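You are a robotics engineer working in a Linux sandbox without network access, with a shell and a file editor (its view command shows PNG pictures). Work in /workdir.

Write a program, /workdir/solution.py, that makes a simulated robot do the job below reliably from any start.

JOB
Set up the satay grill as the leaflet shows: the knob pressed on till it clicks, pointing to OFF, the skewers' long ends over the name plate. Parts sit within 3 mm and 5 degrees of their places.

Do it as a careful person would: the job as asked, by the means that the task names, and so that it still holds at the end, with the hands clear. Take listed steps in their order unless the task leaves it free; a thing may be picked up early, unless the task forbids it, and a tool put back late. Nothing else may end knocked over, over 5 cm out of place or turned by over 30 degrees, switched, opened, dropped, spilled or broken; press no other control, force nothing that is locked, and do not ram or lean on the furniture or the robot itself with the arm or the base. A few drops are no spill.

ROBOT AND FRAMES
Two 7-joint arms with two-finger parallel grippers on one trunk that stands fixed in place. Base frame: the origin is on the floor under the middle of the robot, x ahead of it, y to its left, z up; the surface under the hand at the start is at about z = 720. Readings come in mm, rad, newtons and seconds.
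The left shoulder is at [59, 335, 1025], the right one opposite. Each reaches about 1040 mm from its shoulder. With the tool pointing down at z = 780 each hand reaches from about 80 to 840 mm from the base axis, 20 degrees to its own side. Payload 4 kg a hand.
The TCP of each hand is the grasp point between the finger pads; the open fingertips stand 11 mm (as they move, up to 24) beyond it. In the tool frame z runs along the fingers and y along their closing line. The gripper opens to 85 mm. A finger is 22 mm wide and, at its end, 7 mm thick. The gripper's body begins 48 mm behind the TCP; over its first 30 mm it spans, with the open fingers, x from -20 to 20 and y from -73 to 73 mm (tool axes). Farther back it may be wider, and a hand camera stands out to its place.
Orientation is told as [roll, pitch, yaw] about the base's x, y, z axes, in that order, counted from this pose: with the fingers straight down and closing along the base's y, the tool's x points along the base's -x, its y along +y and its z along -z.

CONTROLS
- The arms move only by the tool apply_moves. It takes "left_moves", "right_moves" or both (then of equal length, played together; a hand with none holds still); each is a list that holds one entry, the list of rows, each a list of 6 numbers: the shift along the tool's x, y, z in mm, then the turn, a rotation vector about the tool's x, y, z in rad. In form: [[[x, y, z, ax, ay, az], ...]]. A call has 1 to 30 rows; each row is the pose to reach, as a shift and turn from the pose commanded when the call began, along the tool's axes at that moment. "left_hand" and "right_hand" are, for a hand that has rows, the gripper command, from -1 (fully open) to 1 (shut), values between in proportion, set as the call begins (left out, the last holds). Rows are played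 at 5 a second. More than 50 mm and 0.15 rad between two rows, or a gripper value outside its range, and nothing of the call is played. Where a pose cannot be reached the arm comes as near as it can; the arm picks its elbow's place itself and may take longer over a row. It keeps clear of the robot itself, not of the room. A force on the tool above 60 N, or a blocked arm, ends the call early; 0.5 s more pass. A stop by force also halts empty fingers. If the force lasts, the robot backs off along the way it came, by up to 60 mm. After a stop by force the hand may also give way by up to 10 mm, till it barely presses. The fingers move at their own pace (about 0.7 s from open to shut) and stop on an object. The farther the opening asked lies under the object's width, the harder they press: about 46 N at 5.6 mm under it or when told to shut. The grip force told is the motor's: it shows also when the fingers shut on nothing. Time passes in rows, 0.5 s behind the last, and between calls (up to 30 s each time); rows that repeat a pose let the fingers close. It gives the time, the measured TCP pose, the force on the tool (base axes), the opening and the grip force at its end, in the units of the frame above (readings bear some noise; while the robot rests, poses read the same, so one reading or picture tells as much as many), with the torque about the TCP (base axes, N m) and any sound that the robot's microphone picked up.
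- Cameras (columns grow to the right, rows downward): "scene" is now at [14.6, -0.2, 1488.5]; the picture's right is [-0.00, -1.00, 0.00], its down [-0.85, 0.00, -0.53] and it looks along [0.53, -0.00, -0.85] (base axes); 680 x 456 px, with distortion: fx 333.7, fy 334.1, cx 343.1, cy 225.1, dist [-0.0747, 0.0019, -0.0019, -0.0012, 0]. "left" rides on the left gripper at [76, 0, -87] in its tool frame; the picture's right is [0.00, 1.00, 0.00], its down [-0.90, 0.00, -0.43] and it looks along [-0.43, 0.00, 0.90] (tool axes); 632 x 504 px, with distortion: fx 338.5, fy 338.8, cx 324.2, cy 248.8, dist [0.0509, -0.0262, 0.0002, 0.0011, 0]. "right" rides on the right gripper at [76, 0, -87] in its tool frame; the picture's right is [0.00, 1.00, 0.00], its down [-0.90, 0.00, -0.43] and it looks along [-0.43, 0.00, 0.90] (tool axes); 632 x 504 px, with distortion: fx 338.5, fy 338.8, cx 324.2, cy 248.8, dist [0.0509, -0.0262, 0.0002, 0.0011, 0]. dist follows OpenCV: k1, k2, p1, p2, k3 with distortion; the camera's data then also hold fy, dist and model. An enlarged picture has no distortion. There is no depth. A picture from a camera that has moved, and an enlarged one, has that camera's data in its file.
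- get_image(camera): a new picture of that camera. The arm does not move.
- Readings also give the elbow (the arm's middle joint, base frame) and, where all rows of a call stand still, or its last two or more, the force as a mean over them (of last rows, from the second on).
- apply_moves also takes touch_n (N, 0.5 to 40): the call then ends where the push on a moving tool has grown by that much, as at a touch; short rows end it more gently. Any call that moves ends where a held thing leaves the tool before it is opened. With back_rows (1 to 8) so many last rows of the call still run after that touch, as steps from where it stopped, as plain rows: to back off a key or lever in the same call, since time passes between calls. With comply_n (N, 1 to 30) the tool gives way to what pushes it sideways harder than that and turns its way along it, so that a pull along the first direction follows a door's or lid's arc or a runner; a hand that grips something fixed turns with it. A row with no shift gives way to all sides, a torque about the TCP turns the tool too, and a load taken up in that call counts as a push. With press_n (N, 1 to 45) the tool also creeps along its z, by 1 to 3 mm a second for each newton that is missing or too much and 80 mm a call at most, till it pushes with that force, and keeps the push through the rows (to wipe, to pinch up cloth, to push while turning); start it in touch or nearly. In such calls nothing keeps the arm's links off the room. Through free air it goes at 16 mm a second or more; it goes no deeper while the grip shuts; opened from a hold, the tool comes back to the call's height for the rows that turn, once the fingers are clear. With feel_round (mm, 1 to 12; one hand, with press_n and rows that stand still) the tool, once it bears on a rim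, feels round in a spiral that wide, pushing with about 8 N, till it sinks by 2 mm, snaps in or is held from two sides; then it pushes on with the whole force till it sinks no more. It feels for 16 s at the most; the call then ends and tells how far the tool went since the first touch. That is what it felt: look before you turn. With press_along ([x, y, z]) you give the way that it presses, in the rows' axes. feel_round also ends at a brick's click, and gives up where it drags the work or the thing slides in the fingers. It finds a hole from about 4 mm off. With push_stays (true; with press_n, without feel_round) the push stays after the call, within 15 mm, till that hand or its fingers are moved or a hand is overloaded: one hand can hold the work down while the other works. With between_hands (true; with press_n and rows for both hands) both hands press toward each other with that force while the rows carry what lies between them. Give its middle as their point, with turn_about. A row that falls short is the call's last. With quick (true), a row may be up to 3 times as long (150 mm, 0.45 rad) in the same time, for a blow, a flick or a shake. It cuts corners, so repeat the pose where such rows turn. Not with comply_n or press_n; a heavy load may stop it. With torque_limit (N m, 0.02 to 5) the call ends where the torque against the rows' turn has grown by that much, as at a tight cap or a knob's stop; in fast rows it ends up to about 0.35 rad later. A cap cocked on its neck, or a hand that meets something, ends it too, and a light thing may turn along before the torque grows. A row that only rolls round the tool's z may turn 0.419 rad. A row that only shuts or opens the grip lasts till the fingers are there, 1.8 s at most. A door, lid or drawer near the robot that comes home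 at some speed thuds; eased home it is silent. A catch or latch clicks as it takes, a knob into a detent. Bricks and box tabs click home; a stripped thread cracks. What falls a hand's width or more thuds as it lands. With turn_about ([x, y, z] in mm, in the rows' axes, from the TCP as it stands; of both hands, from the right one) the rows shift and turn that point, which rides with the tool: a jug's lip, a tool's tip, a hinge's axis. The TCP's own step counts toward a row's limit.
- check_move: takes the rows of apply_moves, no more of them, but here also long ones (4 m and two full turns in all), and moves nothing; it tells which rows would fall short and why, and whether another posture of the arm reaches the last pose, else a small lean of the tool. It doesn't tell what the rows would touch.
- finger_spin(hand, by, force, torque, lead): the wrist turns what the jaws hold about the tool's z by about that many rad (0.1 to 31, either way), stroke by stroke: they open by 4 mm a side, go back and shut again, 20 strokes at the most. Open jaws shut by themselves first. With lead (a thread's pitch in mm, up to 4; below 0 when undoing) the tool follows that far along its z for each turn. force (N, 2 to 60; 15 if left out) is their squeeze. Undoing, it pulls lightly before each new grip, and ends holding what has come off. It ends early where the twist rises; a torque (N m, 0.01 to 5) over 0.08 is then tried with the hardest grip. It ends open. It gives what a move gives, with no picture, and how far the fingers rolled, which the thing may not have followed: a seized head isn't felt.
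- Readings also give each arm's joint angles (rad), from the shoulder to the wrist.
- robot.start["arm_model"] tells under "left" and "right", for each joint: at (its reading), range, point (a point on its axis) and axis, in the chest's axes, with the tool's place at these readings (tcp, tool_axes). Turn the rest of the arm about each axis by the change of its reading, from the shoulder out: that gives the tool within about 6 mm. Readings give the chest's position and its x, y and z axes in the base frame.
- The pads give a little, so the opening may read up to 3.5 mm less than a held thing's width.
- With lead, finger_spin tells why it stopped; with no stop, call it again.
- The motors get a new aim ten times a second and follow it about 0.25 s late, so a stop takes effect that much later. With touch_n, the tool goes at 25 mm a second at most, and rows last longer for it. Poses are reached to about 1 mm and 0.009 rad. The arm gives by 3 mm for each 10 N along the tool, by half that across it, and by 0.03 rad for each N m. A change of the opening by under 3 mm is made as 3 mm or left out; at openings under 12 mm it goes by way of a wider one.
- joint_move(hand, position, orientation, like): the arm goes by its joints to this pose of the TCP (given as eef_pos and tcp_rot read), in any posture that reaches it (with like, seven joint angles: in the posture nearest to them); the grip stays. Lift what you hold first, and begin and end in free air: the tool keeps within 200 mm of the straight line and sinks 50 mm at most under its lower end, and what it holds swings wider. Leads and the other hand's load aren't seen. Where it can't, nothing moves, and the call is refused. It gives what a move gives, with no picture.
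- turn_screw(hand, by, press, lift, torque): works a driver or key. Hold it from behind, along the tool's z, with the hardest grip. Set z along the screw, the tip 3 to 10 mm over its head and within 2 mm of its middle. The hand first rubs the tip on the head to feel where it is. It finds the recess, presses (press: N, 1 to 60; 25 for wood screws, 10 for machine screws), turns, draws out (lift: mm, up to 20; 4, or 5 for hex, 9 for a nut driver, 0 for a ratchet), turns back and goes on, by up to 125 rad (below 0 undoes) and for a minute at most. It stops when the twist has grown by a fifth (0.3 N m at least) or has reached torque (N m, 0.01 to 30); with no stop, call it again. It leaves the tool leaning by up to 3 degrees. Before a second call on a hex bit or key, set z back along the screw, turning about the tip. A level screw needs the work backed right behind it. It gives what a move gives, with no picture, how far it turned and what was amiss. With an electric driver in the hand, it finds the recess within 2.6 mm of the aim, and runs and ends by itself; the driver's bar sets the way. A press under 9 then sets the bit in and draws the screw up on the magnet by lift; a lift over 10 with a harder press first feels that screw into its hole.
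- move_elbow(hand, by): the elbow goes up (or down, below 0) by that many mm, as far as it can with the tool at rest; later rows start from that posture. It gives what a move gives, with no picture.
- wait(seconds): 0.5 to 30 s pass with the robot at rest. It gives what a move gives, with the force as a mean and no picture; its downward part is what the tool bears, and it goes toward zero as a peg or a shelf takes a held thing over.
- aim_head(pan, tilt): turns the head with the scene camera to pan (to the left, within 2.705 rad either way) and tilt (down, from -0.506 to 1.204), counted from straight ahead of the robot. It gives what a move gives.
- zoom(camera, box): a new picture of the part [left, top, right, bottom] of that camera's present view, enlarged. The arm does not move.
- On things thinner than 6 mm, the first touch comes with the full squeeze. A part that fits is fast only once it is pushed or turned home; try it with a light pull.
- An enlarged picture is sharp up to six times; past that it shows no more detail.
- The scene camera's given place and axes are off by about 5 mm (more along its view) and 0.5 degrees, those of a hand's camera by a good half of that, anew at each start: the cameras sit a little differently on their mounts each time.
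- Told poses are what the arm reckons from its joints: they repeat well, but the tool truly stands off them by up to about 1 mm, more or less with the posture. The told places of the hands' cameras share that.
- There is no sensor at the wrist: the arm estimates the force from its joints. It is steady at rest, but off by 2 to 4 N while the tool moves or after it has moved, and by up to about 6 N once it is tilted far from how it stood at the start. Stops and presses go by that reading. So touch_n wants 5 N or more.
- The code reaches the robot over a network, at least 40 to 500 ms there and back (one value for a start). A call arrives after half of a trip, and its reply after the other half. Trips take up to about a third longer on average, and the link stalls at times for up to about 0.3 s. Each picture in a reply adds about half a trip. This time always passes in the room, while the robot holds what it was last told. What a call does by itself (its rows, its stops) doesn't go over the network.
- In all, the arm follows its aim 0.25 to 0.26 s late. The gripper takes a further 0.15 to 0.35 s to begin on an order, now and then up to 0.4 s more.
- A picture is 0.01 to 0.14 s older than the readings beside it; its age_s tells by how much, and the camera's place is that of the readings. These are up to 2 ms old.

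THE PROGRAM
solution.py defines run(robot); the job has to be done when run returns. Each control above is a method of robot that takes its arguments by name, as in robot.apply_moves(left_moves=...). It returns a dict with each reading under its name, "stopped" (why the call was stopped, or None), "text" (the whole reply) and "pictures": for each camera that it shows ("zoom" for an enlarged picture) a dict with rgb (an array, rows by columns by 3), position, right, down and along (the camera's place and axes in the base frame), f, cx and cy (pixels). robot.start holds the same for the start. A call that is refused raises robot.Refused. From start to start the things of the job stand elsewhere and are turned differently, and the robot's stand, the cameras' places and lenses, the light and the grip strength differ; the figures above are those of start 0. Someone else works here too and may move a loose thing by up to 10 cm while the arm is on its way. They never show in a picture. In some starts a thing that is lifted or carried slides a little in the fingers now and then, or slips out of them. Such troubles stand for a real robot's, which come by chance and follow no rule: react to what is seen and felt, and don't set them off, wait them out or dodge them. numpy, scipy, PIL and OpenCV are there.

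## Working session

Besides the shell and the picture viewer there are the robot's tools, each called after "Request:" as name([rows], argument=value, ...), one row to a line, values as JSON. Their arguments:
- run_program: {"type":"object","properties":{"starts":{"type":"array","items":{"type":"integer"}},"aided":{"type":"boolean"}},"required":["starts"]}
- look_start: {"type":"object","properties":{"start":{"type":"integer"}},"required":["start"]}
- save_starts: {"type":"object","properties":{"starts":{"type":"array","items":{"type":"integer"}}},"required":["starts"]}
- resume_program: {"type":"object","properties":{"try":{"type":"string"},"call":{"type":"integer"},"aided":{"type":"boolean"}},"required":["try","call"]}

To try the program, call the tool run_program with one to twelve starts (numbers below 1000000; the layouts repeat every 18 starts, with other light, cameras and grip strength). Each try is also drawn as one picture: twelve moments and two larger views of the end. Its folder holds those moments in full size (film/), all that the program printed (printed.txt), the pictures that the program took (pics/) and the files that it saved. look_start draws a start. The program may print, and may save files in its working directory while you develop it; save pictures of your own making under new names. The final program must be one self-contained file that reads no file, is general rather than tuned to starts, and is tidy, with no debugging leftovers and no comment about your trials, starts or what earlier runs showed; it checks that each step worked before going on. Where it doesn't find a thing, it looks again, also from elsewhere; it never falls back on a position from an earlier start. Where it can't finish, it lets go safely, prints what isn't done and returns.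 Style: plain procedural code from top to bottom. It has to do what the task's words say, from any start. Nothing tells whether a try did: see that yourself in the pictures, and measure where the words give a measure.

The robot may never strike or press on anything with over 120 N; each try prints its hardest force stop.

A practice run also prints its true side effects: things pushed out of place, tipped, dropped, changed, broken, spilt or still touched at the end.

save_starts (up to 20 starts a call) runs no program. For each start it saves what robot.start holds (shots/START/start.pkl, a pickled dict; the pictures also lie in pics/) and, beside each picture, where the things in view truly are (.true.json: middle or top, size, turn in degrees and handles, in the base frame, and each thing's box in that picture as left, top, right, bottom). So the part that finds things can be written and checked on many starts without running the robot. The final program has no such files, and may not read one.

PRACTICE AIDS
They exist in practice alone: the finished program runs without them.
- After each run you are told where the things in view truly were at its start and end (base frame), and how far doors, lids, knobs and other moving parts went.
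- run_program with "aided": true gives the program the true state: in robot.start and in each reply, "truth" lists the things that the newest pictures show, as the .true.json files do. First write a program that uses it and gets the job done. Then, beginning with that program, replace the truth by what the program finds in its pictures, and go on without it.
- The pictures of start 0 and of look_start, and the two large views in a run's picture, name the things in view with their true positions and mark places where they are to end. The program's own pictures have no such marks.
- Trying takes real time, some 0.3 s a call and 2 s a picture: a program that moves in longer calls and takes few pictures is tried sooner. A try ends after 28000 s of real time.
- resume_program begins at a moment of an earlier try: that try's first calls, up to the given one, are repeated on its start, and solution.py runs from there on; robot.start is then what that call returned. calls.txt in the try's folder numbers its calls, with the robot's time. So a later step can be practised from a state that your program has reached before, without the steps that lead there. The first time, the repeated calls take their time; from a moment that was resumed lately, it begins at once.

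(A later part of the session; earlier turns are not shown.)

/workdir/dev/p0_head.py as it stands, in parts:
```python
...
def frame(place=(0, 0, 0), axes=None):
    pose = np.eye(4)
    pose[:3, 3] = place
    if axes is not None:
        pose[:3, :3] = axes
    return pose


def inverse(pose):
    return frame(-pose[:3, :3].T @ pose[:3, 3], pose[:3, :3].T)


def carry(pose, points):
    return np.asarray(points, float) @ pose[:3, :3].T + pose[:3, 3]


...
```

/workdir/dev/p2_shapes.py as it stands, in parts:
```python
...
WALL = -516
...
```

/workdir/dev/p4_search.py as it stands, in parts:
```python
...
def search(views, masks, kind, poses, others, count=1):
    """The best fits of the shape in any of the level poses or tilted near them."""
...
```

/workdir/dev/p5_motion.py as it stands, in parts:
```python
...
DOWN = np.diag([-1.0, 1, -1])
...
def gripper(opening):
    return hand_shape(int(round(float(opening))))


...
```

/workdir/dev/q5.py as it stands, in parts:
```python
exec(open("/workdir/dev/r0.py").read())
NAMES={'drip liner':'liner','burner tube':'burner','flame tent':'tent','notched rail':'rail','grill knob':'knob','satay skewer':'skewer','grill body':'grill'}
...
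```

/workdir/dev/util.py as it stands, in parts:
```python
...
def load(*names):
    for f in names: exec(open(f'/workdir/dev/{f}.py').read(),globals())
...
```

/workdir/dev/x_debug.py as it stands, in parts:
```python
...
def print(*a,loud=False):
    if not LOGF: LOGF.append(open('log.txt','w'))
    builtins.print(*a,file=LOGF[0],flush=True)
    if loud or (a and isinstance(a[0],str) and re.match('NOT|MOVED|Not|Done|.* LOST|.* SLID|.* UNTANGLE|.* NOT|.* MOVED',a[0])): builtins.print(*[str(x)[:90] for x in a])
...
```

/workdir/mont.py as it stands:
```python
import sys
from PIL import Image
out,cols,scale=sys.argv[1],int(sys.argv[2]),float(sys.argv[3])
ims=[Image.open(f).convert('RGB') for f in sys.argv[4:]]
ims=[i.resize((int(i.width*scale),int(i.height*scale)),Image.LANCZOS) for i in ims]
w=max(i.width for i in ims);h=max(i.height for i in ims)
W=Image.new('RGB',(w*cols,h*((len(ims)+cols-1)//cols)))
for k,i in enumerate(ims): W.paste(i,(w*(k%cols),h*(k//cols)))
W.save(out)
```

```bash
cd /workdir; ls runs/026_start122/pics | head -30; ls runs/026_start122/film; sed -n 28,43p runs/026_start122/log.txt | cut -c1-300; grep -n "passed its limit\|blocked" runs/016_start47/log.txt | cut -c1-420; cat dev/p0_head.py
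```

```text
000_left.json
000_left.png
000_right.json
000_right.png
000_scene.json
000_scene.png
005_scene.json
005_scene.png
009_left.json
009_left.png
012_left.json
012_left.png
014_left.json
014_left.png
017_left.json
017_left.png
019_left.json
019_left.png
022_left.json
022_left.png
024_left.json
024_left.png
028_right.json
028_right.png
031_right.json
031_right.png
033_right.json
033_right.png
036_right.json
036_right.png
00_0s.png
01_24s.png
02_62s.png
03_116s.png
04_177s.png
05_226s.png
06_273s.png
07_343s.png
08_436s.png
09_545s.png
10_675s.png
11_823s.png
 spot #8 0.52 [535.6  -3.4 733.4] yaw 0.01 tilt 0.0
 sight #8 [   0.72 5387.54] [535.7  -3.3 732.7] yaw -0.00 tilt 0.1
   [61.8] right n=11 {'right_hand': -1.0} pos [535.4, -33.7, 977.8] rot [0.0, 0.0, -1.569] F [0.0, -2.3, 0.0] w 85.1 0.1 elb -263.0 q [ 0.27  0.72 -0.6   1.14  0.39  1.39  0.76] 
 sight #9 [   0.69 4891.56] [534.   -5.3 731.7] yaw -0.04 tilt 0.0
   [66.1] right n=16 {'right_hand': -1.0} pos [545.0, -165.9, 978.1] rot [0.0, 0.002, 3.14] F [2.4, -1.0, -0.6] w 85.1 0.0 elb -296.9 q [ 0.18  0.55 -0.25  1.36  0.13  1.25 -0.44] 
 sight #10 [   0.64 4916.77] [535.1  -3.5 731.8] yaw -0.06 tilt 0.1
   [69.1] right n=9 {'right_hand': -1.0} pos [466.4, 34.9, 982.9] rot [-0.002, 0.433, 3.133] F [3.9, -1.0, -0.4] w 85.1 0.1 elb -201.0 q [ 0.83  0.44 -0.13  1.6   0.52  0.9  -1.24] 
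 sight #11 [   0.7  5915.41] [536.4  -3.8 732.4] yaw 0.05 tilt 0.0
   [73.7] right n=16 {'right_hand': -1.0} pos [535.3, -74.2, 978.9] rot [-0.002, 0.003, 1.573] F [0.3, -0.1, 1.2] w 85.1 0.0 elb -212.0 q [ 0.55  0.6   0.09  1.25 -0.05  1.3  -2.02] 
 sight #12 [   0.73 5328.48] [536.9  -4.3 732.1] yaw -0.05 tilt 0.2
 cal #12 right [535.6  -4.8 735. ] yaw -0.16 tilt 0.0 [ 1.22  1.32 -2.72] [ 0.05 -0.02  0.14]
   [78.2] right n=16 {'right_hand': -1.0} pos [341.2, -4.4, 1025.4] rot [0.0, 0.349, -3.142] F [2.8, -2.9, -0.3] w 85.1 0.0 elb -270.2 q [ 0.87  0.2  -0.24  1.77  0.42  1.05 -1.29] 
   [81.3] right n=12 {'right_hand': -1.0} pos [340.4, -324.2, 1025.5] rot [0.0, 0.351, -3.141] F [0.8, 0.1, 1.7] w 85.1 0.1 elb -398.1 q [ 0.51 -0.32  0.33  2.23  0.21  0.88 -0.28] 
   [84.9] right n=14 {'right_hand': -1.0} pos [412.8, -320.8, 1025.4] rot [0.003, 0.353, 1.925] F [1.2, 1.6, -0.5] w 85.1 0.1 elb -316.0 q [ 0.41  0.11  0.09  1.87  0.37  1.18 -1.69] 
 survey #15 liner 0.65 [ -22.  -468.6    0.3] yaw -172.69 tilt 16.6 
 survey #15 burner 0.47 [-195.9   34.8   23.8] yaw -89.74 tilt 0.0 
259:   [627.0] joint_move right [ 403.7 -481.7  913.5] [355.3, -493.6, 843.9] like [-0.69  0.11 -0.26  2.46 -0.63  0.02  0.28] [ 0.37  0.41  0.68  2.57 -0.78 -0.16  0.27] [223.2, -274.0, 1408.9] ['stops so far: 1, the hardest at 109 N', 'stopped (right hand): the force on the tool passed its limit at 109 N (the readings are from after the stop); the commanded pose is now the measured one']
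277:   [710.5] right n=19 {'right_hand': -1.0} pos [463.8, -465.4, 945.5] rot [-0.014, 0.3, 2.218] F [2.4, 3.1, -1.3] w 84.4 0.0 elb -240.1 q [ 0.65  0.38  1.11  2.01 -0.31  0.7  -0.32] ['stops so far: 2, the hardest at 109 N', 'stopped in row 10 (right hand): the force on the tool passed its limit at 88 N (the readings are from after the stop); the commanded pose is now the measured one']
import functools
import itertools
import re

import numpy as np
import cv2
from scipy.ndimage import grey_dilation
from scipy.optimize import least_squares
from scipy.spatial.transform import Rotation


# ---------------------------------------------------------------- geometry

def turn(axis, degrees):
    axis = np.eye(3)['xyz'.index(axis)] if isinstance(axis, str) else unit(axis)
    return Rotation.from_rotvec(axis * np.radians(degrees)).as_matrix()


def unit(v):
    v = np.asarray(v, float)
    return v / np.maximum(np.linalg.norm(v, axis=-1, keepdims=True), 1e-12)


def frame(place=(0, 0, 0), axes=None):
    pose = np.eye(4)
    pose[:3, 3] = place
    if axes is not None:
        pose[:3, :3] = axes
    return pose


def inverse(pose):
    return frame(-pose[:3, :3].T @ pose[:3, 3], pose[:3, :3].T)


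def carry(pose, points):
    return np.asarray(points, float) @ pose[:3, :3].T + pose[:3, 3]


def shifted(pose, by):
    return frame(pose[:3, 3] + by, pose[:3, :3])


def nudged(pose, step):
    """The pose shifted by step[:3] and turned about its own origin by the rotation vector step[3:]."""
    return frame(pose[:3, 3] + step[:3], Rotation.from_rotvec(step[3:]).as_matrix() @ pose[:3, :3])


def difference(pose, origin):
    """The step that nudges origin into pose."""
    spin = Rotation.from_matrix(pose[:3, :3] @ origin[:3, :3].T).as_rotvec()
    return np.r_[pose[:3, 3] - origin[:3, 3], spin]


def heading(pose):
    return np.degrees(np.arctan2(pose[1, 0], pose[0, 0]))


def roll_of(pose):
    return np.degrees(np.arctan2(pose[2, 1], pose[2, 2]))


def angle_between(a, b):
    return np.degrees(np.arccos(np.clip(unit(a) @ unit(b), -1, 1)))
```

```bash
cd /workdir; cat dev/p7_plan.py; cat dev/p6_calib.py
```

```text
# ---------------------------------------------------------------- planning grasps

# width: between the pads; floor: the fingertips' lowest level; brim: how far aside the part itself lies under that level;
# spots: places along x, with their costs; round: any roll about x holds; distance: from which the part is looked at;
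# sure: the likeness that a sighting needs; stations: heights over its seat to check at; entry: the way down from the last
# station, as (shift along the grill's x, height, degrees of roll about the grill's y); weights: how much it counts that
# the part seems off its seat, along and about its own axes.
KINDS = dict(
    liner=dict(hand='right', width=12, floor=6, brim=10, spots={0: 0, 20: 6, -20: 6}, round=False, distance=220, sure=0.5,
               stations=(78,), entry=[(0, 20, 0)]),
    burner=dict(hand='right', width=16, floor=-7, spots={20: 0, 0: 4, 40: 5, -20: 12}, round=True, distance=230, sure=0.38,
                stations=(60, 20), entry=[(0, 15, 0)], weights=(1, 1, 0.8, 0.7, 1, 1)),
    tent=dict(hand='right', width=6, floor=18.5, spots={0: 0}, round=False, distance=190, sure=0.38,
              stations=(42,), entry=[(2, 40, -10), (2, 32, -10), (-0.6, 21, -10), (-0.4, 12, -10), (0, 4, 0)]),
    rail=dict(hand='right', width=10, floor=4, spots={0: 0, 25: 8, -25: 8, 70: 30, -70: 30}, round=False, distance=230, sure=0.33,
              stations=(22,), entry=[(0, 16, 0)], weights=(0.7, 0.7, 0.7, 0.5, 1, 1)),
    knob=dict(hand='right', width=12, floor=14.5, brim=13, spots={0: 0}, round=False, distance=170, sure=0.33,
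              stations=(20,), entry=[(0, 15, 0)]),
    skewer=dict(hand='left', width=3.5, floor=-6, spots={83: 0, 95: 6}, round=True, distance=210, sure=0.4,
                stations=(24,), entry=[(0, 14, 0)], weights=(1, 1, 0.5, 0, 1, 1)))

# How a long part that has fallen over is taken by an end: the places along x, the height of the grip's middle,
# how far the fingertips go past that, and the width between the pads.
ENDS = dict(rail=dict(spots=(-129.5, 129.5), middle=3.85, depth=2.5, width=7.7),
            burner=dict(spots=(-110, 90), middle=0, depth=5, width=16))


def parts_list():
    """The parts in the leaflet's order, each with its seat in the grill's frame."""
    across, back = turn('z', -90), turn('z', 180)
    seats = ([('liner', frame((0, 0, 20), across)), ('burner', frame((0, 0, 50), across))]
             + [('tent', frame((0, y, 58), across)) for y in (84, 0, -84)]
             + [('rail', frame((x, 0, 85), across)) for x in (62, -62)]
             + [('knob', frame((-60, -172.2, 80.5)))]
             + [('skewer', frame((0, y, 102), back)) for y in (-95, -57, -19, 19, 57, 95)])
    return [dict(KINDS[kind], kind=kind, model=SHAPES[kind], seat=seat, pose=None, held=None, fast=False, fitted=False) for kind, seat in seats]


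def twins(kind, pose):
    """The poses in which the part looks and fits the same."""
    return [pose, pose @ frame(axes=turn('z', 180))] if kind in SYMMETRIC else [pose]


def grip_pose(kind, spot, side, lean, roll):
    """The tool's pose in the part's frame: its camera towards side * x, leaning about the closing line, rolled about x."""
    about = KINDS[kind]
    axes = turn('y', lean) @ turn('z', 90 + 90 * side) @ DOWN
    centre = 0 if about['round'] else about['floor'] + 6
    tips = (spot, 0, about['floor'] - centre + np.abs(np.sin(np.radians([lean, roll]))) @ (7, about.get('brim', 0)))
    return frame((0, 0, centre), turn('x', roll)) @ frame(tips, axes) @ frame((0, 0, -fingertip(about['width'])))


def strain(hand, pose, rise):
    """A cost for tool poses near the end of the arm's reach or the wrist's range."""
    spare = min(spare_reach(hand, near) for near in (pose, shifted(pose, (0, 0, rise)), pose @ frame((0, 0, -rise))))
    twist = abs(coordinates(hand, pose)[1])
    reaching = 0.5 * max(0, 30 - spare) + 20 * max(0, 10 - spare)
    return reaching + 0.04 * twist + 0.4 * max(0, twist - 135) + 3 * max(0, twist - 160) + wrist_strain(hand, pose)


def crowding(gap):
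    return 1.5 * max(0, 5 - gap) + 30 * max(0, 1.5 - gap)


def clearest(options, width, around):
    """Of the options (cost, tool's pose to take, grip, part's pose at the end) the cheapest that leaves the hand room, or None."""
    best, best_cost = None, 150
    for cost, take, grip, end in sorted(options, key=lambda option: option[0]):
        if cost >= best_cost:
            break
        for margin in (11, 7):
            opening = width + margin
            total = cost + (11 - margin) + crowding(min(clearance(gripper(opening), take @ frame((0, 0, -back)), around) for back in (0, 12)))
            if total < best_cost:
                total += crowding(clearance(gripper(width + 8), end @ grip, around))
            if total < best_cost:
                best, best_cost = dict(take=take, grip=grip, end=end, width=width, opening=opening, cost=total), total
    return best


def plan_grasp(part):
    """The best way to take the part so that it can be set into its seat, or None."""
    kind, hand = part['kind'], part['hand']
    if kind in ENDS and abs(roll_of(part['pose'])) > 56 and not WORLD['waiting']:
        return None
    options = []
    for spot, side, lean, roll in itertools.product(part['spots'], (1, -1), (0, 10, -10, 20, -20, 30, -30), (0, 8, -8, 16, -16, 24, -24)):
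        take = part['pose'] @ grip_pose(kind, spot, side, lean, roll)
        grip = grip_pose(kind, spot, side, lean, roll if part['round'] else 0)
        cost = part['spots'][spot] + 0.5 * abs(lean) + (0.3 if part['round'] else 0.8) * abs(roll) + strain(hand, take, 40)
        cost += {'burner': 10, 'knob': 15, 'skewer': 60}.get(kind, 0) * (side != (-1 if kind == 'skewer' else 1))
        for end in twins(kind, WORLD['grill'] @ part['seat']):
            options.append((cost + strain(hand, end @ grip, part['stations'][0]), take, grip, end))
    plan = clearest(options, part['width'], obstacles(part))
    return plan and dict(plan, seat=inverse(WORLD['grill']) @ plan['end'])


def plan_raising(part):
    """The best way for the left hand to take a fallen part by its nearer end, or None. Its 'way' lists the part's poses
    as it is drawn clear of its neighbours, raised about its far end and partly righted."""
    kind, about, pose, around = part['kind'], ENDS[part['kind']], part['pose'], obstacles(part)
    end = np.sign(pose[1, 0])
    spot, foot = [np.array([about['spots'][int(sign > 0)], 0, about['middle']]) for sign in (end, -end)]
    roll = roll_of(pose) if part['round'] else np.copysign(90, roll_of(pose))

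    def raised(aside, share, righting=0.5):
        place = carry(pose, foot) + aside * WORLD['grill'][:3, 0] + (0, 0, 10 - 6 * share)
        axes = turn('z', heading(pose)) @ turn('y', -40 * end * share) @ turn('x', roll * (1 - righting * share ** 2))
        return frame(place, axes) @ frame(-foot)

    def room(aside):
        return min(9, *[clearance(part['model'], shifted(raised(aside, share), (0, 0, 8)), around) for share in (0, 0.5, 1)]) - 0.1 * abs(aside)

    aside, plans = max(range(0 if part['round'] else -30, 31, 5), key=room), []
    for righting in (0.2, 0.35, 0.5, 0.65, 0.8):
        way, options = [raised(0, 0)] + [raised(aside, share, righting) for share in np.linspace(0, 1, 9)], []
        taking = min(strain('right', way[-1] @ grip_pose(kind, 0, side, lean, 0), 40) for side in (1, -1) for lean in (0, 30, -30))
        for (lean, inset), slant in itertools.product(((15, 0), (30, 3), (40, 6)), (0, 11, -11, 22, -22)):
            tips = frame((-end * inset, 0, 7 * np.sin(np.radians(lean)) - about['depth']), turn('y', end * lean) @ turn('z', 90 - 90 * end) @ DOWN)
            take, grip = [frame(spot, turn('x', by - roll)) @ tips @ frame((0, 0, -fingertip(about['width']))) for by in (slant, slant * part['round'])]
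            cost = 0.3 * abs(lean - 30) + 0.5 * abs(slant) + 40 * abs(righting - 0.5) + taking
            options.append((cost + strain('left', pose @ take, 40) + strain('left', way[-1] @ grip, 0), pose @ take, grip, way[-1]))
        plan = clearest(options, about['width'], around)
        plans += [dict(plan, way=way)] if plan else []
    return min(plans, key=lambda plan: plan['cost'], default=None)


def roomy_place(part):
    """The nearest pose in which the held part stands level on the board with room for the hand, or else the pose it was taken from."""
    model, around, start = part['model'], obstacles(part), inverse(WORLD['bench']) @ part['pose']
    for place in sorted(grid((*start[:2, 3], 0), 200, 20), key=lambda place: np.linalg.norm(place - start[:3, 3])):
        level = frame(place, turn('z', heading(part['seat'] if part['kind'] == 'knob' else start)))
        pose, tool = WORLD['bench'] @ level, WORLD['bench'] @ level @ inverse(part['held'])
        if (on_board(carry(level, model['hull'])) and strain(part['hand'], tool, 40) < 40
                and clearance(model, shifted(pose, (0, 0, 9)), around) > 8 and clearance(gripper(part['width'] + 22), tool, around) > 3):
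            return pose
    return part['pose']


def sits(part, grill, slack):
    """Whether the part is in its seat, within the slack in mm and 1.6 times as many degrees."""
    misses = np.array([difference(inverse(end) @ part['pose'], np.eye(4)) for end in twins(part['kind'], grill @ part['seat'])])
    misses *= part.get('weights', 1)
    return any(np.linalg.norm(miss[:3]) < slack and np.linalg.norm(miss[3:]) < np.radians(1.6 * slack) for miss in misses)


# ---------------------------------------------------------------- finding the parts

# Where each hand looks to see its share of the bench: the tool's yaw, and the place in the bench's frame.
SURVEY = dict(left=[(180, -170, 300), (135, -120, 200)], right=[(180, -190, 0), (180, -190, -320), (110, -120, -320)])


def table_area(view):
    """1 for the pixels that look at the table rather than past its front edge."""
    height, width = view['rgb'].shape[:2]
    camera = inverse(WORLD['bench']) @ view['pose']
    rays = np.dstack([*np.meshgrid(range(width), range(height)), np.ones((height, width))]) @ np.linalg.inv(view['lens']).T @ camera[:3, :3].T
    x = camera[0, 3] + rays[..., 0] * camera[2, 3] / np.maximum(-rays[..., 2], 1e-6)
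    return np.float32(x > TABLE[0][0] - 5)


def on_board(points):
    """Whether all the points, in the bench's frame, are over the board."""
    low, high = np.transpose(BOARD[:2])
    return ((low < points[..., :2]) & (points[..., :2] < high)).all()


def plausible(kind, pose):
    """Whether the part can lie so: not sunk into the bench, and on the board if it has rolled over."""
    middle = carry(inverse(WORLD['bench']) @ pose, SHAPES[kind]['box'].mean(0))
    return (on_board(middle) or abs(roll_of(pose)) < 25) and distances(SHAPES['bench'], WORLD['bench'], carry(pose, SHAPES[kind]['hull'])).min() > -7


def on_bench(views, kind, others, middle, within, count=1):
    """The best fits of parts that stand about a place on the bench, beside the other things, or else lie there fallen."""
    masks, fits = [open_area(view, others) * table_area(view) for view in views], []
    for guise in (kind, 'fallen_' + kind, 'leaning_' + kind):
        if guise in SHAPES and sum(likely > KINDS[kind]['sure'] for likely, _ in fits) < count:
            level, leaning = [painted(views, masks, guise, WORLD['bench'] @ poses(guise, middle, within)) for poses in (lying, tipped)]
            poses = spread_over(level[:, :3, 3], turned(guise))
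            poses = np.r_[poses, leaning] if guise == kind else poses[poses[:, 2, 3] > WORLD['bench'][2, 3]]
            fits += [(likely, pose) for likely, pose in search(views, masks, guise, poses, others, count)
                     if plausible(kind, pose) and (abs(roll_of(pose)) < 25 or likely > 0.85 * KINDS[kind]['sure'])]
    return apart(kind, fits, others, count)


def survey(hand):
    """Look over the bench for this hand's parts whose place is unknown; tells whether all were found."""
    for swing in (0, 25, -25):
        views = [look_at(hand, carry(WORLD['bench'], (x, y, 10)), 390, WORLD['bench'][:3, :3] @ turn('z', yaw + swing) @ turn('y', 20) @ DOWN)
                 for yaw, x, y in SURVEY[hand]]
        for kind, about in KINDS.items():
            missing = [part for part in WORLD['parts'] if part['kind'] == kind and part['hand'] == hand and part['pose'] is None]
            fits = on_bench(views, kind, things(), (0, 0, 0), 520, len(missing)) if missing else []
            note('survey', None, kind, fits)
            poses = [pose for likely, pose in fits if likely > 0.6 * about['sure']]
            for part, pose in zip(missing, sorted(poses, key=lambda pose: pose[0, 3])):
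                part['pose'] = pose
        if all(part['pose'] is not None for part in WORLD['parts'] if part['hand'] == hand):
            return True
    return False


def in_grill(pose):
    x, y = carry(inverse(WORLD['grill']), pose[:3, 3])[:2]
    return abs(x) < 75 and -210 < y < 140


def find(views, part):
    """The part's best fit, as (likeness, pose): where it was, on the bench round about, or askew in the grill."""
    kind, pose, others = part['kind'], part['pose'], things(part)
    masks = [open_area(view, [(model, where) for model, where in others if model is part['model']]) for view in views]
    fits = best_fits(views, kind, [pose] if in_grill(pose) else [], [pose], others)
    if in_grill(pose):
        fits += search(views, masks, kind, spread_over(grid(pose[:3, 3], 24, 4), turned(kind, heading(pose), 12)), others)
    if not in_grill(pose) or not any(likely > part['sure'] for likely, _ in fits):
        fits += on_bench(views, kind, others, carry(inverse(WORLD['bench']), pose[:3, 3]), 130)
    if not any(likely > part['sure'] for likely, _ in fits):
        places = np.concatenate([grid([*pose[:2, 3], WORLD['grill'][2, 3] + z], 72, 6) for z in part['seat'][2, 3] + np.array([0, 10, 25])])
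        fits += search(views, masks, kind, painted(views, masks, kind, spread_over(places, turned(kind))), others)
    return max(fits, key=lambda fit: fit[0], default=(0, pose))


def close_look(part, swing):
    """A picture of the part with the hand turned as for taking it, or swung from there toward the wrist's middle.
    A seated rail is always looked at aslant, since end on its edges run into those of the grill's lip."""
    hand, in_seat = part['hand'], sits(part, WORLD['grill'], 6)
    plan, swing = None if in_seat else plan_grasp(part), swing + 35 * (in_seat and part['kind'] == 'rail')
    pose = plan['take'] if plan else pose_at(present_coordinates(hand) * (1, 1, 1, 1, 0, 0))
    axes = turn('z', -np.copysign(swing, coordinates(hand, pose)[1])) @ pose[:3, :3]
    return look_at(hand, carry(part['pose'], part['model']['box'].mean(0)), part['distance'], axes)


def inspect(part, need):
    """Look at the part from up to three sides; gives the view that shows it with the needed share of a sure likeness, or None.
    A part that none of them shows even faintly loses its pose."""
    views, part['likeness'] = [], 0
    for swing in (0, 35, 70) if part['pose'] is not None else ():
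        views = views[-1:] + [close_look(part, swing)]
        likely, pose = find(views, part)
        note('found', part, views[-1], pose, likely)
        if likely > 0.6 * part['sure']:
            as_expected = np.linalg.norm(pose[:3, 3] - part['pose'][:3, 3]) < 25 and angle_between(pose[:3, 2], (0, 0, 1)) < 4
            part.update(pose=pose, likeness=likely)
            if likely > need * part['sure'] and (as_expected or len(views) > 1):
                return views[-1]
    if not part['likeness']:
        part['pose'] = None
    return None


def locate(part):
    """Look for the part where it was, then all over the bench, then again where it showed best; gives a view of it, or None."""
    view = inspect(part, 1)
    if view is None:
        glimpse, likely, part['pose'] = part['pose'], part['likeness'], None
        survey(part['hand'])
        view = inspect(part, 1)
        if view is None:
            part['pose'] = glimpse if likely > part['likeness'] else part['pose']
            view = inspect(part, 0.7)
    return view


# ---------------------------------------------------------------- the grill's place and the cameras' mounts

def levelled(pose, height):
    return frame([*pose[:2, 3], height], turn('z', heading(pose)))


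def spot_grill(view, middle, within, others=()):
    """The pose of the grill near a place, if the view shows it."""
    poses = spread_over(grid(middle, within, 8), turned('grill', 0, 30))
    likely, pose = search([view], [open_area(view, others)], 'grill', poses, others)[0]
    note('spot', None, likely, pose)
    return levelled(pose, middle[2]) if likely > 0.2 else None


def find_grill():
    """Look round with the head till it sees the grill."""
    for pan, tilt in ((0, 1.0), (0.4, 0.85), (-0.4, 0.85)):
        ask('aim_head', pan=pan, tilt=tilt)
        view = make_view(ask('get_image', camera='scene')['pictures']['scene'])
        WORLD['grill'] = WORLD['bench'] = spot_grill(view, carry(frame(axes=turn('z', np.degrees(pan))), (650, 0, BOARD_LEVEL)), 360)
        if WORLD['grill'] is not None:
            return True
    return False


def fit_mount(sightings, grill, height_doubt):
    """The camera's mount and the level grill's pose that explain where the camera saw the grill from its told poses."""
    def unpack(x):
        return nudged(np.eye(4), x[:6]), nudged(grill, np.r_[x[6:9], 0, 0, x[9]])

    def misfit(x):
        mount, pose = unpack(x)
        misses = [difference(told @ mount @ seen, pose) / np.repeat([0.5, 0.0012], 3) for told, seen in sightings]
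        return np.concatenate(misses + [x / np.r_[[2.5] * 3, [0.005] * 3, 20, 20, height_doubt, 0.05]])

    return unpack(least_squares(misfit, np.zeros(10), loss='soft_l1', f_scale=2).x)


def calibrate(hand):
    """Look at the grill from several places and sides, to learn its pose, how the hand's camera sits and how bright its pictures are.
    The pictures tell heights least well, so the table's given height counts where they bear it out."""
    side, model, sightings, levels = (1 if hand == 'left' else -1), SHAPES['grill'], [], []
    for yaw, pitch, x, y in ((135, 25, 0, 0), (90, 0, 0, 60), (180, 0, -40, 140), (180, 25, -40, -60), (270, 0, 0, 0),
                             (225, 20, 0, 0), (180, 10, 0, -100), (120, 10, 0, -60)):
        axes = WORLD['grill'][:3, :3] @ turn('z', side * yaw) @ turn('y', pitch) @ DOWN
        view = look_at(hand, carry(WORLD['grill'], (x, side * y - 20, 70)), 290, axes)
        levels.append(np.median(view['rgb'].mean(-1)))
        pose = WORLD['grill'] if sightings else spot_grill(view, WORLD['grill'][:3, 3], 120)
        if pose is not None:
            pose = align([view], model, align([view], model, pose, (5, 5, 2.5, 0.3, 0.3, 0.7)), (1.5, 1.5, 1.5, 0.4, 0.4, 0.4))
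            note('sight', None, agreement([view], model, pose), pose)
            if agreement([view], model, pose)[0] > 0.45:
                sightings.append((view['told'], inverse(view['pose']) @ pose))
                mount, WORLD['grill'] = fit_mount(sightings, levelled(pose, WORLD['grill'][2, 3]), 3)
        if len(sightings) == 5:
            break
    if len(sightings) < 3:
        return False
    if abs(WORLD['grill'][2, 3] - BOARD_LEVEL) < 5:
        mount, WORLD['grill'] = fit_mount(sightings, levelled(WORLD['grill'], BOARD_LEVEL), 0.1)
    WORLD['mounts'][hand], WORLD['gains'][hand], WORLD['bench'] = mount, np.clip(USUAL_BRIGHTNESS / np.median(levels), 0.7, 1.6), WORLD['grill']
    note('cal', None, hand)
    return True


def grill_in(view, part, pose):
    """The grill's pose as this view has it, with the part at the given pose; a shifted grill takes its fitted parts along."""
    model, doubt, around = SHAPES['grill'], (1.2, 1.2, 0.5, 0.05, 0.05, 0.25), [(SHAPES[part['kind']], pose)] + things(part)[1:]
    grill = align([view], model, WORLD['grill'], doubt, around)
    if agreement([view], model, grill, around)[0] < 0.33:
        found = spot_grill(view, WORLD['grill'][:3, 3], 120, around[:1])
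        grill = WORLD['grill'] if found is None else align([view], model, found, doubt, around[:1])
    if np.linalg.norm(grill[:3, 3] - WORLD['grill'][:3, 3]) > 3:
        note('GRILL MOVED', part, difference(grill, WORLD['grill']))
        for other in WORLD['parts']:
            if other['fitted'] and other is not part:
                other['pose'] = grill @ inverse(WORLD['grill']) @ other['pose']
        WORLD['grill'] = grill
    note('grill', part, view, grill, around)
    return grill
```

```bash
cd /workdir; grep -n "WALL\|TABLE\|BOARD\b\|bench" dev/p2_shapes.py; sed -n 1,124p dev/p2_shapes.py | sed -n 60,124p; python3 mont.py pics/m.png 2 1 runs/026_start122/pics/005_scene.png runs/026_start122/film/03_116s.png runs/026_start122/pics/000_scene.png runs/026_start122/film/04_177s.png
```

```text
8:WALL = -516
9:TABLE = (-255, 400), (WALL, 480), (-60, -15)
10:BOARD = (-215, 115), (-466, 414), (-15, 0)
37:def bench_shape():
39:    solids = [block(*TABLE), block(*BOARD), block(*PLATTER),
40:              block((-500, 500), (-600, WALL), (-60, 900)),
41:              prism([(LEAFLET[0], -15), (230, 300), (400, 300), (400, -15)], 'y', WALL, LEAFLET[1])]
121:SHAPES = dict(grill=grill_shape(), bench=bench_shape(), liner=liner_shape(), burner=burner_shape(), tent=tent_shape(),
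    return shape(solids, 2)


def tent_shape():
    solids = [rounded_block((-16, 16), (-3, 3), (15, 32), 1, paint='steel')]
    for s in (-1, 1):
        solids += [block((-38.1, 38.1), (s * 42, s * 54.1), (0, 2.1), paint='steel'),
                   prism([(0, 14.7), (s * 42, 0), (s * 42, 2.1), (0, 16.8)], 'x', -38.1, 38.1, paint='steel')]
    return shape(solids, 2)


def rail_shape(paint):
    solids = [block((-117, 117), (-5, 5), (0, 16), paint=paint)]
    solids += [prism([(x - 16.9, 16), (x + 16.9, 16), (x + 9.1, 26), (x - 9.1, 26)], 'y', -3, 3, paint=paint) for x in range(-76, 77, 38)]
    for s in (-1, 1):
        solids += [block((s * 117, s * 131), (-6.45, 6.45), (0, 7.7)),
                   mark(circle(s * 124.1, 0, 3.15, 14), 7.75),
                   prism([(s * 97.2, 16), (s * 117, 16), (s * 117, 26), (s * 105, 26)], 'y', -3, 3, paint=paint)]
    return shape(solids, 2)


def knob_shape():
    return shape([round_solid('z', (0, 0), [(0, 18), (13, 18)], 32, paint='black'),
                  rounded_block((-17.5, 17.5), (-5.95, 5.95), (12, 28), 2, paint='black'),
                  mark([(1.8, -3.9), (16.5, 0), (1.8, 3.9)], 28.4, paint='white')], 1)


def skewer_shape():
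    """The origin is the middle of the meat; the long end points along x."""
    return shape([round_solid('x', (0, 0), [(-76.5, 0.3), (-67, 1.75), (115.2, 1.75)], 12, paint='bamboo'),
                  round_solid('x', (0, 0), [(-43, 4), (-38, 8.5), (32, 8.5), (43, 3)], 12, paint='meat', traced=False)], 2)


def fingertip(opening):
    """How far the fingertips stand beyond the TCP."""
    return np.sqrt(57.15 ** 2 - (opening / 2 - 5.8) ** 2) - 32.4


@functools.lru_cache(maxsize=None)
def hand_shape(opening):
    """The gripper with its linkage, camera and wrist, in the tool frame."""
    tip, y = fingertip(opening), opening / 2
    swing = np.arcsin(36.7 / 57.15) - np.arcsin((y - 5.8) / 57.15)
    knuckle = np.array([30.6, -82.8]) + 31.8 * np.array([np.cos(swing - 0.13), np.sin(swing - 0.13)])
    joint = np.array([y + 25.7, tip - 51.2])
    out = 7 * unit((joint - knuckle)[::-1] * (1, -1))
    link = [joint + out, joint + (0, 7), (y, tip - 46), (12, -83), (31, -92), knuckle - (0, 7), knuckle + (6, -3), knuckle + out]
    link = cv2.convexHull(np.array(link, np.float32))[:, 0]
    solids = [prism([(-20, -48), (20, -48), (40, -80), (-40, -80)], 'x', -15, 15, traced=False),
              block((-38, 38), (-43, 43), (-140, -80), traced=False),
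              block((62, 94), (-16, 16), (-120, -80), traced=False),
              block((0, 90), (-48, 48), (-195, -155), traced=False),
              round_solid('z', (0, 0), [(-340, 47), (-140, 47)], 8, traced=False)]
    for s in (-1, 1):
        solids += [prism(rectangle((-10.7, 10.7), (tip - 39.7, tip), 4), 'y', s * y, s * (y + 6.75)),
                   prism([(s * (y + 6.8), tip - 6), (s * (y + 12.5), tip - 8), (s * (y + 14.5), tip - 44), (s * (y + 6.8), tip - 44)], 'x', -7.5, 7.5, traced=False),
                   prism(link * (s, 1), 'x', -13, 13, traced=False),
                   prism([(s * (y + 1), tip - 52), (s * (y + 14), tip - 47), (s * 19, -76), (s * 6, -80)], 'x', -19.5, 19.5, traced=False)]
    return shape(solids, 1.5)


SHAPES = dict(grill=grill_shape(), bench=bench_shape(), liner=liner_shape(), burner=burner_shape(), tent=tent_shape(),
              rail=rail_shape('steel'), knob=knob_shape(), skewer=skewer_shape())
# A rail on its side mirrors the wood and the red console in its flank.
SHAPES.update(fallen_burner=SHAPES['burner'], fallen_rail=rail_shape('mirror'), leaning_rail=rail_shape('mirror'))
```

View /workdir/pics/m.png

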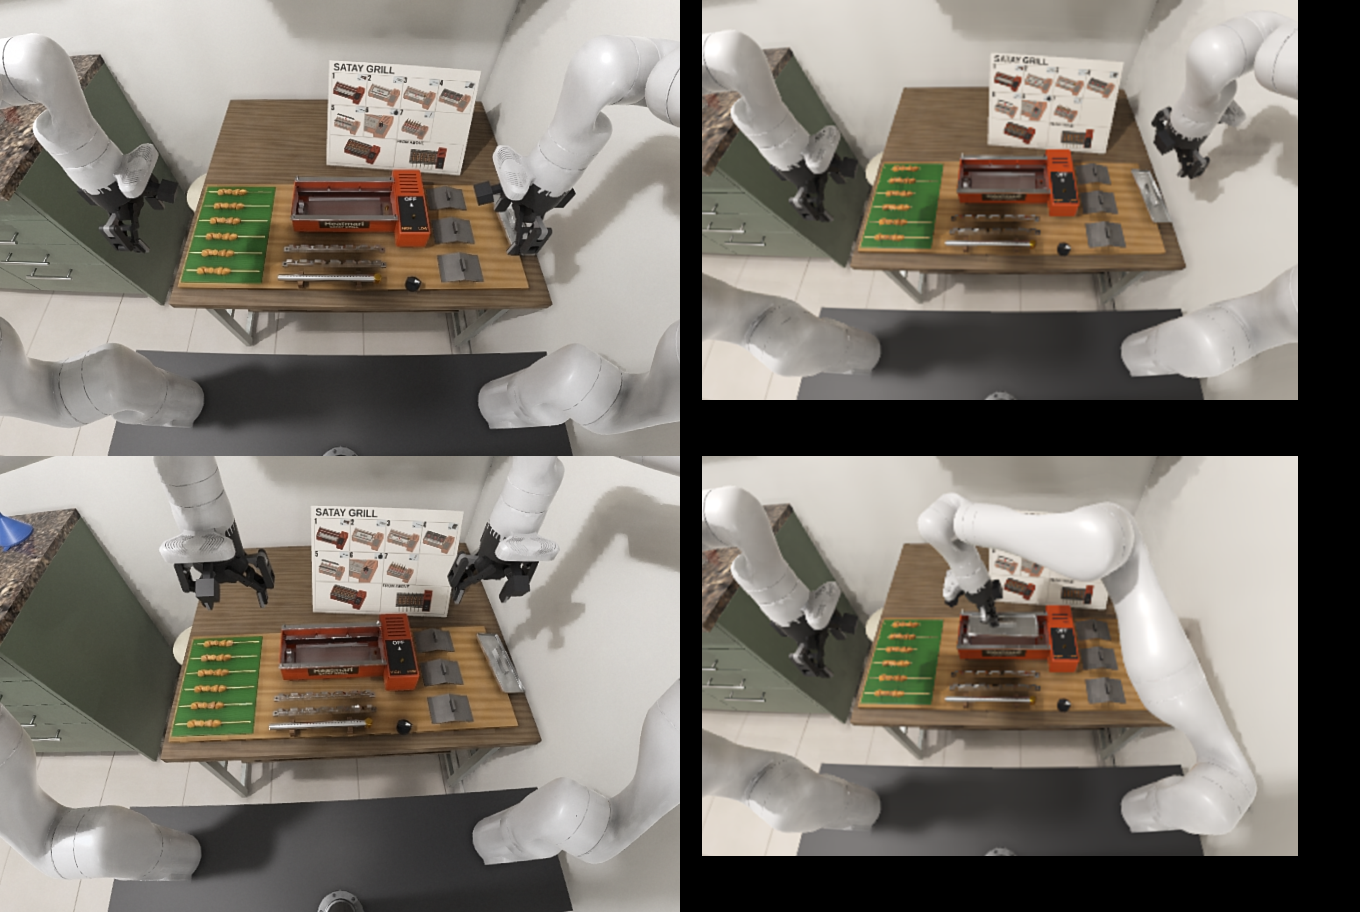

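```bash
cd /workdir; cat dev/r0.py; cat dev/sub.py; grep -n "def clearance" -A22 dev/p1_solid.py
```

```text
exec(open('/workdir/dev/s1.py').read().split("if __name__")[0]);load('p6_calib','p7_plan','p8_flow')
def note(*a): pass
def world(p):
    WORLD.update(waiting=[],grill=p['grill'],bench=p['grill'],parts=[dict(q,model=SHAPES[q['kind']]) for q in p['parts']])
def sub(p,*pairs):
    p='/workdir/dev/'+p+'.py';s=open(p).read()
    for a,b in zip(pairs[::2],pairs[1::2]):
        assert s.count(a)==1,(p,a,s.count(a));s=s.replace(a,b)
    open(p,'w').write(s)
120:def clearance(model, pose, others):
121-    """The least gap between a shape and some others, each given with its pose."""
122-    points = carry(pose, model['hull'])
123-    gap = 25
124-    for other, where in others:
125-        gap = min(gap, distances(other, where, points).min(), distances(model, pose, carry(where, other['hull'])).min())
126-    return gap
```

```bash
cd /workdir; export OMP_NUM_THREADS=1 OPENBLAS_NUM_THREADS=1; sed -n 1,12p dev/s1.py | cut -c1-250; ls shots | head -30 | tr '\n' ' '; cat > dev/w1.py <<'E'
exec(open('/workdir/dev/r0.py').read())
import pickle,glob,sys
np.set_printoptions(suppress=True,linewidth=200,precision=1)
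# clearance of the hand at every picture taken and at every logged move end, against the bench alone
for d in sorted(glob.glob('/workdir/runs/02[0-6]_*/log.pkl')):
    L=pickle.load(open(d,'rb'))
    worst=[]
    bench=[p['grill'] for p in L if p['grill'] is not None][12]
    for i,l in enumerate(open(d.replace('.pkl','.txt'))):
        m=re.search(r"\] (left|right) n=\d+ .* pos (\[.*?\]) rot (\[.*?\]) F .* w ([\d.]+)",l)
        if m:
            pose=frame(eval(m.group(2)),Rotation.from_euler('xyz',eval(m.group(3))).as_matrix()@DOWN)
            pts=carry(inverse(bench)@pose,gripper(float(m.group(4)))['hull'])
            worst.append((round(pts[:,1].min()-WALL,1),i+1,float(m.group(4))))
    print(d.split('/')[-2],sorted(worst)[:2])
E
python3 dev/w1.py
```

```text
exec(open('/workdir/dev/util.py').read());load('p0_head','p1_solid','p2_shapes','p3_edge','p4_search','p5_motion')
import glob
np.set_printoptions(suppress=True,linewidth=200,precision=2)
def hv(p,M):
    c=p['cam'];v=make_view(p,M.get(c))
    if c!='scene': v['tool']=toolpose(p['st'],c);v['blockers']=[(gripper(p['st'][c+'_grip_width']),v['tool'])]
    return v
if __name__=='__main__':
    L=pickle.load(open('/workdir/runs/010_start0/log.pkl','rb'));M=L[20]['mounts'];ims=[]
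    for i in(0,17,10):
        v=hv(L[i],M)
        for ps in(('steel','black','white'),('red','brass','meat')): ims.append((np.dstack([paint_map(v,p) for p in ps])*255).astype(np.uint8))
0 1 10 11 12 13 14 15 16 17 2 3 4 5 6 7 8 9 020_start63 [(np.float64(3.8), 67, 23.2), (np.float64(5.2), 68, 12.5)]
020_start64 [(np.float64(19.2), 58, 85.1), (np.float64(20.4), 66, 85.1)]
020_start65 [(np.float64(6.8), 58, 22.8), (np.float64(7.0), 57, 22.8)]
020_start66 [(np.float64(9.3), 58, 22.8), (np.float64(10.1), 60, 22.8)]
020_start67 [(np.float64(15.7), 50, 85.1), (np.float64(15.7), 62, 23.2)]
020_start69 [(np.float64(20.9), 50, 85.2), (np.float64(29.4), 58, 22.8)]
020_start70 [(np.float64(21.6), 50, 85.2), (np.float64(30.3), 60, 23.1)]
020_start71 [(np.float64(20.8), 56, 85.1), (np.float64(29.9), 65, 22.9)]
021_start66 [(np.float64(9.4), 60, 22.8), (np.float64(10.1), 62, 22.8)]
021_start70 [(np.float64(15.1), 68, 85.2), (np.float64(15.2), 72, 23.7)]
021_start72 [(np.float64(12.0), 68, 23.1), (np.float64(12.3), 66, 23.1)]
021_start73 [(np.float64(11.8), 69, 23.1), (np.float64(12.2), 70, 12.7)]
021_start74 [(np.float64(12.1), 252, 23.1), (np.float64(12.1), 254, 23.1)]
021_start75 [(np.float64(20.1), 50, 85.3), (np.float64(29.7), 161, 85.3)]
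021_start76 [(np.float64(2.1), 62, 23.2), (np.float64(2.3), 59, 23.2)]
021_start77 [(np.float64(21.6), 50, 85.2), (np.float64(29.2), 59, 22.8)]
022_start78 [(np.float64(8.1), 58, 22.8), (np.float64(8.7), 60, 22.8)]
022_start79 [(np.float64(20.5), 56, 85.2), (np.float64(30.6), 60, 23.2)]
022_start80 [(np.float64(18.7), 65, 23.6), (np.float64(18.8), 61, 85.2)]
022_start83 [(np.float64(7.0), 59, 22.8), (np.float64(7.1), 58, 22.8)]
022_start84 [(np.float64(10.3), 65, 23.0), (np.float64(10.3), 67, 23.0)]
022_start86 [(np.float64(-11.1), 57, 85.2), (np.float64(-6.8), 61, 18.9)]
023_start0 [(np.float64(11.5), 69, 22.7), (np.float64(11.8), 72, 12.2)]
023_start1 [(np.float64(12.2), 66, 22.7), (np.float64(13.7), 68, 11.9)]
023_start5 [(np.float64(21.6), 49, 85.1), (np.float64(30.1), 57, 23.0)]
023_start8 [(np.float64(21.9), 49, 85.2), (np.float64(31.4), 57, 22.8)]
025_start102 [(np.float64(10.3), 60, 23.2), (np.float64(10.3), 61, 23.2)]
025_start105 [(np.float64(21.4), 50, 85.2), (np.float64(30.5), 59, 23.2)]
025_start108 [(np.float64(12.4), 65, 22.8), (np.float64(12.6), 70, 22.8)]
026_start102 [(np.float64(10.2), 58, 23.2), (np.float64(10.3), 62, 23.2)]
026_start120 [(np.float64(10.1), 78, 23.2), (np.float64(10.2), 63, 22.9)]
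026_start121 [(np.float64(15.5), 68, 23.1), (np.float64(15.9), 67, 23.1)]
026_start122 [(np.float64(-2.2), 60, 85.1), (np.float64(0.2), 68, 19.6)]
026_start123 [(np.float64(21.4), 50, 85.2), (np.float64(31.3), 55, 23.1)]
026_start124 [(np.float64(22.0), 50, 85.2), (np.float64(30.7), 59, 23.2)]
026_start125 [(np.float64(21.8), 50, 85.2), (np.float64(30.5), 57, 23.1)]
026_start126 [(np.float64(12.4), 66, 22.8), (np.float64(12.9), 68, 22.8)]
026_start127 [(np.float64(12.4), 65, 23.2), (np.float64(13.6), 67, 12.1)]
026_start128 [(np.float64(13.3), 251, 23.0), (np.float64(13.5), 253, 23.0)]
026_start129 [(np.float64(20.1), 50, 85.2), (np.float64(29.7), 58, 23.5)]
026_start130 [(np.float64(1.4), 60, 23.2), (np.float64(1.8), 63, 23.2)]
```

```bash
cd /workdir; export OMP_NUM_THREADS=1 OPENBLAS_NUM_THREADS=1; cat > dev/w2.py <<'E'
exec(open('/workdir/dev/r0.py').read())
import pickle,glob,sys
np.set_printoptions(suppress=True,linewidth=200,precision=1)
for d in sys.argv[1:]:
    d='/workdir/runs/'+d+'/log.pkl'
    L=pickle.load(open(d,'rb'))
    bench=[p['grill'] for p in L if p['grill'] is not None][12]
    print(d)
    for i,l in enumerate(open(d.replace('.pkl','.txt'))):
        m=re.search(r"\] (left|right) n=\d+ (.*) pos (\[.*?\]) rot (\[.*?\]) F (.*) w ([\d.]+)",l)
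        if m and i<90:
            pose=frame(eval(m.group(3)),Rotation.from_euler('xyz',eval(m.group(4))).as_matrix()@DOWN)
            h=gripper(float(m.group(6)))['hull'];pts=carry(inverse(bench)@pose,h)
            g=pts[:,1].min()-WALL
            if g<16: print(i+1,round(g,1),h[pts[:,1].argmin()],m.group(2),m.group(3),m.group(4),m.group(5),m.group(6))
E
python3 dev/w2.py 026_start122 022_start86 026_start130 020_start63; grep -n "passed its\|hardest" runs/022_start86/log.txt | head -2 | cut -c1-200; sed -n 50,57p runs/022_start86/log.txt | cut -c1-260
```

```text
/workdir/runs/026_start122/log.pkl
60 -2.2 [ 13.   75.1 -40.7] {'right_hand': -1.0} [487.9, -461.1, 859.6] [0.019, 0.398, 2.604] [-0.1, -1.7, 2.0] 85.1
64 9.3 [  90.   48. -155.] {'right_hand': 0.55} [488.0, -461.1, 859.7] [0.019, 0.398, 2.604] [-0.1, -1.7, 2.0] 19.6
65 9.2 [-13.   64.7 -64.3] {'right_hand': 0.55} [549.3, -460.3, 809.4] [0.18, -0.298, -3.074] [1.0, 0.0, 1.1] 19.6
67 5.4 [-13.   64.7 -64.3] {'touch_n': 12} [545.0, -464.1, 791.8] [0.18, -0.298, -3.074] [2.8, -1.5, 1.4] 19.6
68 0.2 [-13.   64.7 -64.3] {'touch_n': 9} [538.6, -469.3, 769.5] [0.18, -0.298, -3.074] [0.1, -1.9, 1.9] 19.6
69 1.0 [-13.   63.5 -62.3] {'right_hand': 1.0} [538.8, -468.9, 771.1] [0.175, -0.298, -3.068] [-0.7, -1.6, 4.3] 12.8
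70 1.9 [-13.   63.3 -62. ] {'touch_n': 12} [538.8, -468.4, 811.7] [0.178, -0.297, -3.07] [-0.5, -1.9, -0.1] 12.4
/workdir/runs/022_start86/log.pkl
57 -11.1 [ 13.   75.1 -40.7] {'right_hand': -1.0} [469.1, -467.9, 847.3] [-0.156, 0.543, 2.531] [-0.3, 1.1, -1.9] 85.2
61 -6.8 [  90.   48. -155.] {'right_hand': 0.55} [469.1, -467.9, 847.3] [-0.156, 0.543, 2.531] [-0.3, 1.0, -2.0] 18.9
67 7.8 [-13.   64.6 -64. ] {'right_hand': 0.55} [549.9, -461.2, 811.4] [0.166, -0.316, -3.081] [1.2, 0.2, 1.0] 18.9
69 4.5 [-13.   64.6 -64. ] {'touch_n': 12} [544.9, -464.4, 793.9] [0.166, -0.316, -3.081] [2.1, 1.2, 2.7] 18.9
70 4.7 [-13.   64.6 -64. ] {'touch_n': 12} [545.0, -464.4, 794.0] [0.166, -0.316, -3.071] [2.7, 0.8, -0.2] 18.9
71 0.1 [-13.   64.6 -64. ] {'touch_n': 9} [537.1, -469.0, 771.4] [0.166, -0.318, -3.071] [1.9, 1.0, 1.4] 18.9
72 0.7 [-13.   63.5 -62.3] {'right_hand': 1.0} [537.6, -468.9, 773.2] [0.162, -0.316, -3.06] [1.6, 1.0, 3.5] 12.9
73 1.2 [-13.   63.3 -62. ] {'touch_n': 12} [537.7, -468.8, 814.2] [0.166, -0.316, -3.063] [0.6, 0.1, -1.7] 12.3
/workdir/runs/026_start130/log.pkl
60 1.4 [-13.   65.2 -65.2] {'right_hand': 0.46} [517.1, -452.3, 808.7] [0.002, 0.003, -2.955] [-0.5, -1.1, -1.5] 23.2
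62 2.0 [-13.   65.2 -65.2] {'touch_n': 12} [517.1, -451.7, 790.4] [0.0, -0.005, -2.955] [-0.9, -2.3, -0.9] 23.2
63 1.8 [-13.   65.2 -65.2] {'touch_n': 9} [517.0, -451.9, 766.8] [0.0, -0.005, -2.955] [-1.7, -0.4, -1.4] 23.2
64 3.5 [-13.   63.5 -68.8] {'right_hand': 1.0} [517.1, -451.9, 766.9] [0.0, -0.004, -2.955] [-1.1, -1.0, -2.1] 12.0
65 3.5 [-13.   63.5 -68.8] {'touch_n': 12} [517.5, -451.9, 809.1] [0.0, -0.005, -2.955] [1.0, -2.7, -2.3] 12.0
/workdir/runs/020_start63/log.pkl
63 10.7 [ 13.   65.2 -65.2] {'right_hand': 0.46} [470.3, -504.4, 808.4] [0.138, 0.0, 2.974] [2.2, 0.1, 0.3] 23.2
65 8.4 [ 13.   65.2 -65.2] {'touch_n': 12} [469.2, -506.9, 789.6] [0.14, 0.0, 2.974] [0.9, -0.2, 2.5] 23.2
66 7.7 [ 13.   65.2 -65.2] {'touch_n': 12} [470.7, -507.6, 790.8] [0.14, 0.0, 2.974] [1.0, 0.2, 1.8] 23.2
67 3.8 [ 13.   65.2 -65.2] {'touch_n': 9} [469.8, -511.5, 767.3] [0.14, 0.0, 2.974] [1.1, -0.5, 3.0] 23.2
68 5.2 [ 13.   63.3 -62. ] {'right_hand': 1.0} [470.1, -511.0, 769.4] [0.133, 0.002, 2.976] [0.0, 0.7, 4.7] 12.5
69 5.2 [ 13.   63.3 -62. ] {'touch_n': 12} [470.1, -511.3, 809.3] [0.138, 0.0, 2.974] [1.9, 0.2, -0.9] 12.2
   [116.1] right n=14 {'right_hand': -1.0} pos [531.9, -442.8, 851.2] rot [0.288, -0.042, -3.1] F [0.7, 1.2, 1.2] w 85.2 0.0 elb -361.1 q [-0.1   0.64 -0.08  1.68  0.44  0.88 -0.2 ] 
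liner found #16 0.62 [-0.89  1.44 -1.93] [-2.9  -0.73 -0.1 ] 
   [125.7] joint_move right [ 517.5 -448.9  851.3] [517.3, -449.4, 851.6] like [-0.02  0.55  0.11  1.87  0.33  0.62 -0.24] [-0.02  0.55  0.12  1.87  0.32  0.62 -0.23] [279.2, -338.8, 1384.0] []
   [127.4] joint_move right [ 498.  -456.5  851.3] [498.2, -456.5, 852.1] like [ 0.    0.46  0.22  2.1   0.25  0.29 -0.32] [ 0.    0.46  0.23  2.1   0.23  0.29 -0.31] [245.9, -334.9, 1401.9] []
   [129.2] joint_move right [ 478.5 -464.   851.3] [478.6, -464.4, 851.5] like [-0.14  0.4   0.17  2.31  0.1  -0.05 -0.3 ] [-0.14  0.4   0.17  2.32  0.15 -0.06 -0.34] [225.2, -357.8, 1411.0] []
   [130.5] joint_move right [ 468.8 -467.8  851.3] [468.7, -467.4, 851.0] like [-0.3   0.4   0.05  2.41  0.13 -0.23 -0.36] [-0.29  0.4   0.06  2.41  0.16 -0.23 -0.39] [217.2, -382.1, 1411.9] []
   [131.5] joint_move right [ 468.8 -467.8  847.1] [468.7, -467.5, 846.9] like [-0.28  0.42  0.07  2.41  0.17 -0.25 -0.4 ] [-0.29  0.42  0.06  2.41  0.16 -0.24 -0.39] [223.1, -383.9, 1409.0] []
   [132.9] right n=4 {'right_hand': -1.0} pos [469.1, -467.9, 847.3] rot [-0.156, 0.543, 2.531] F [-0.3, 1.1, -1.9] w 85.2 0.1 elb -383.1 q [-0.28  0.42  0.07  2.42  0.15 -0.26 -0.39] 
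```

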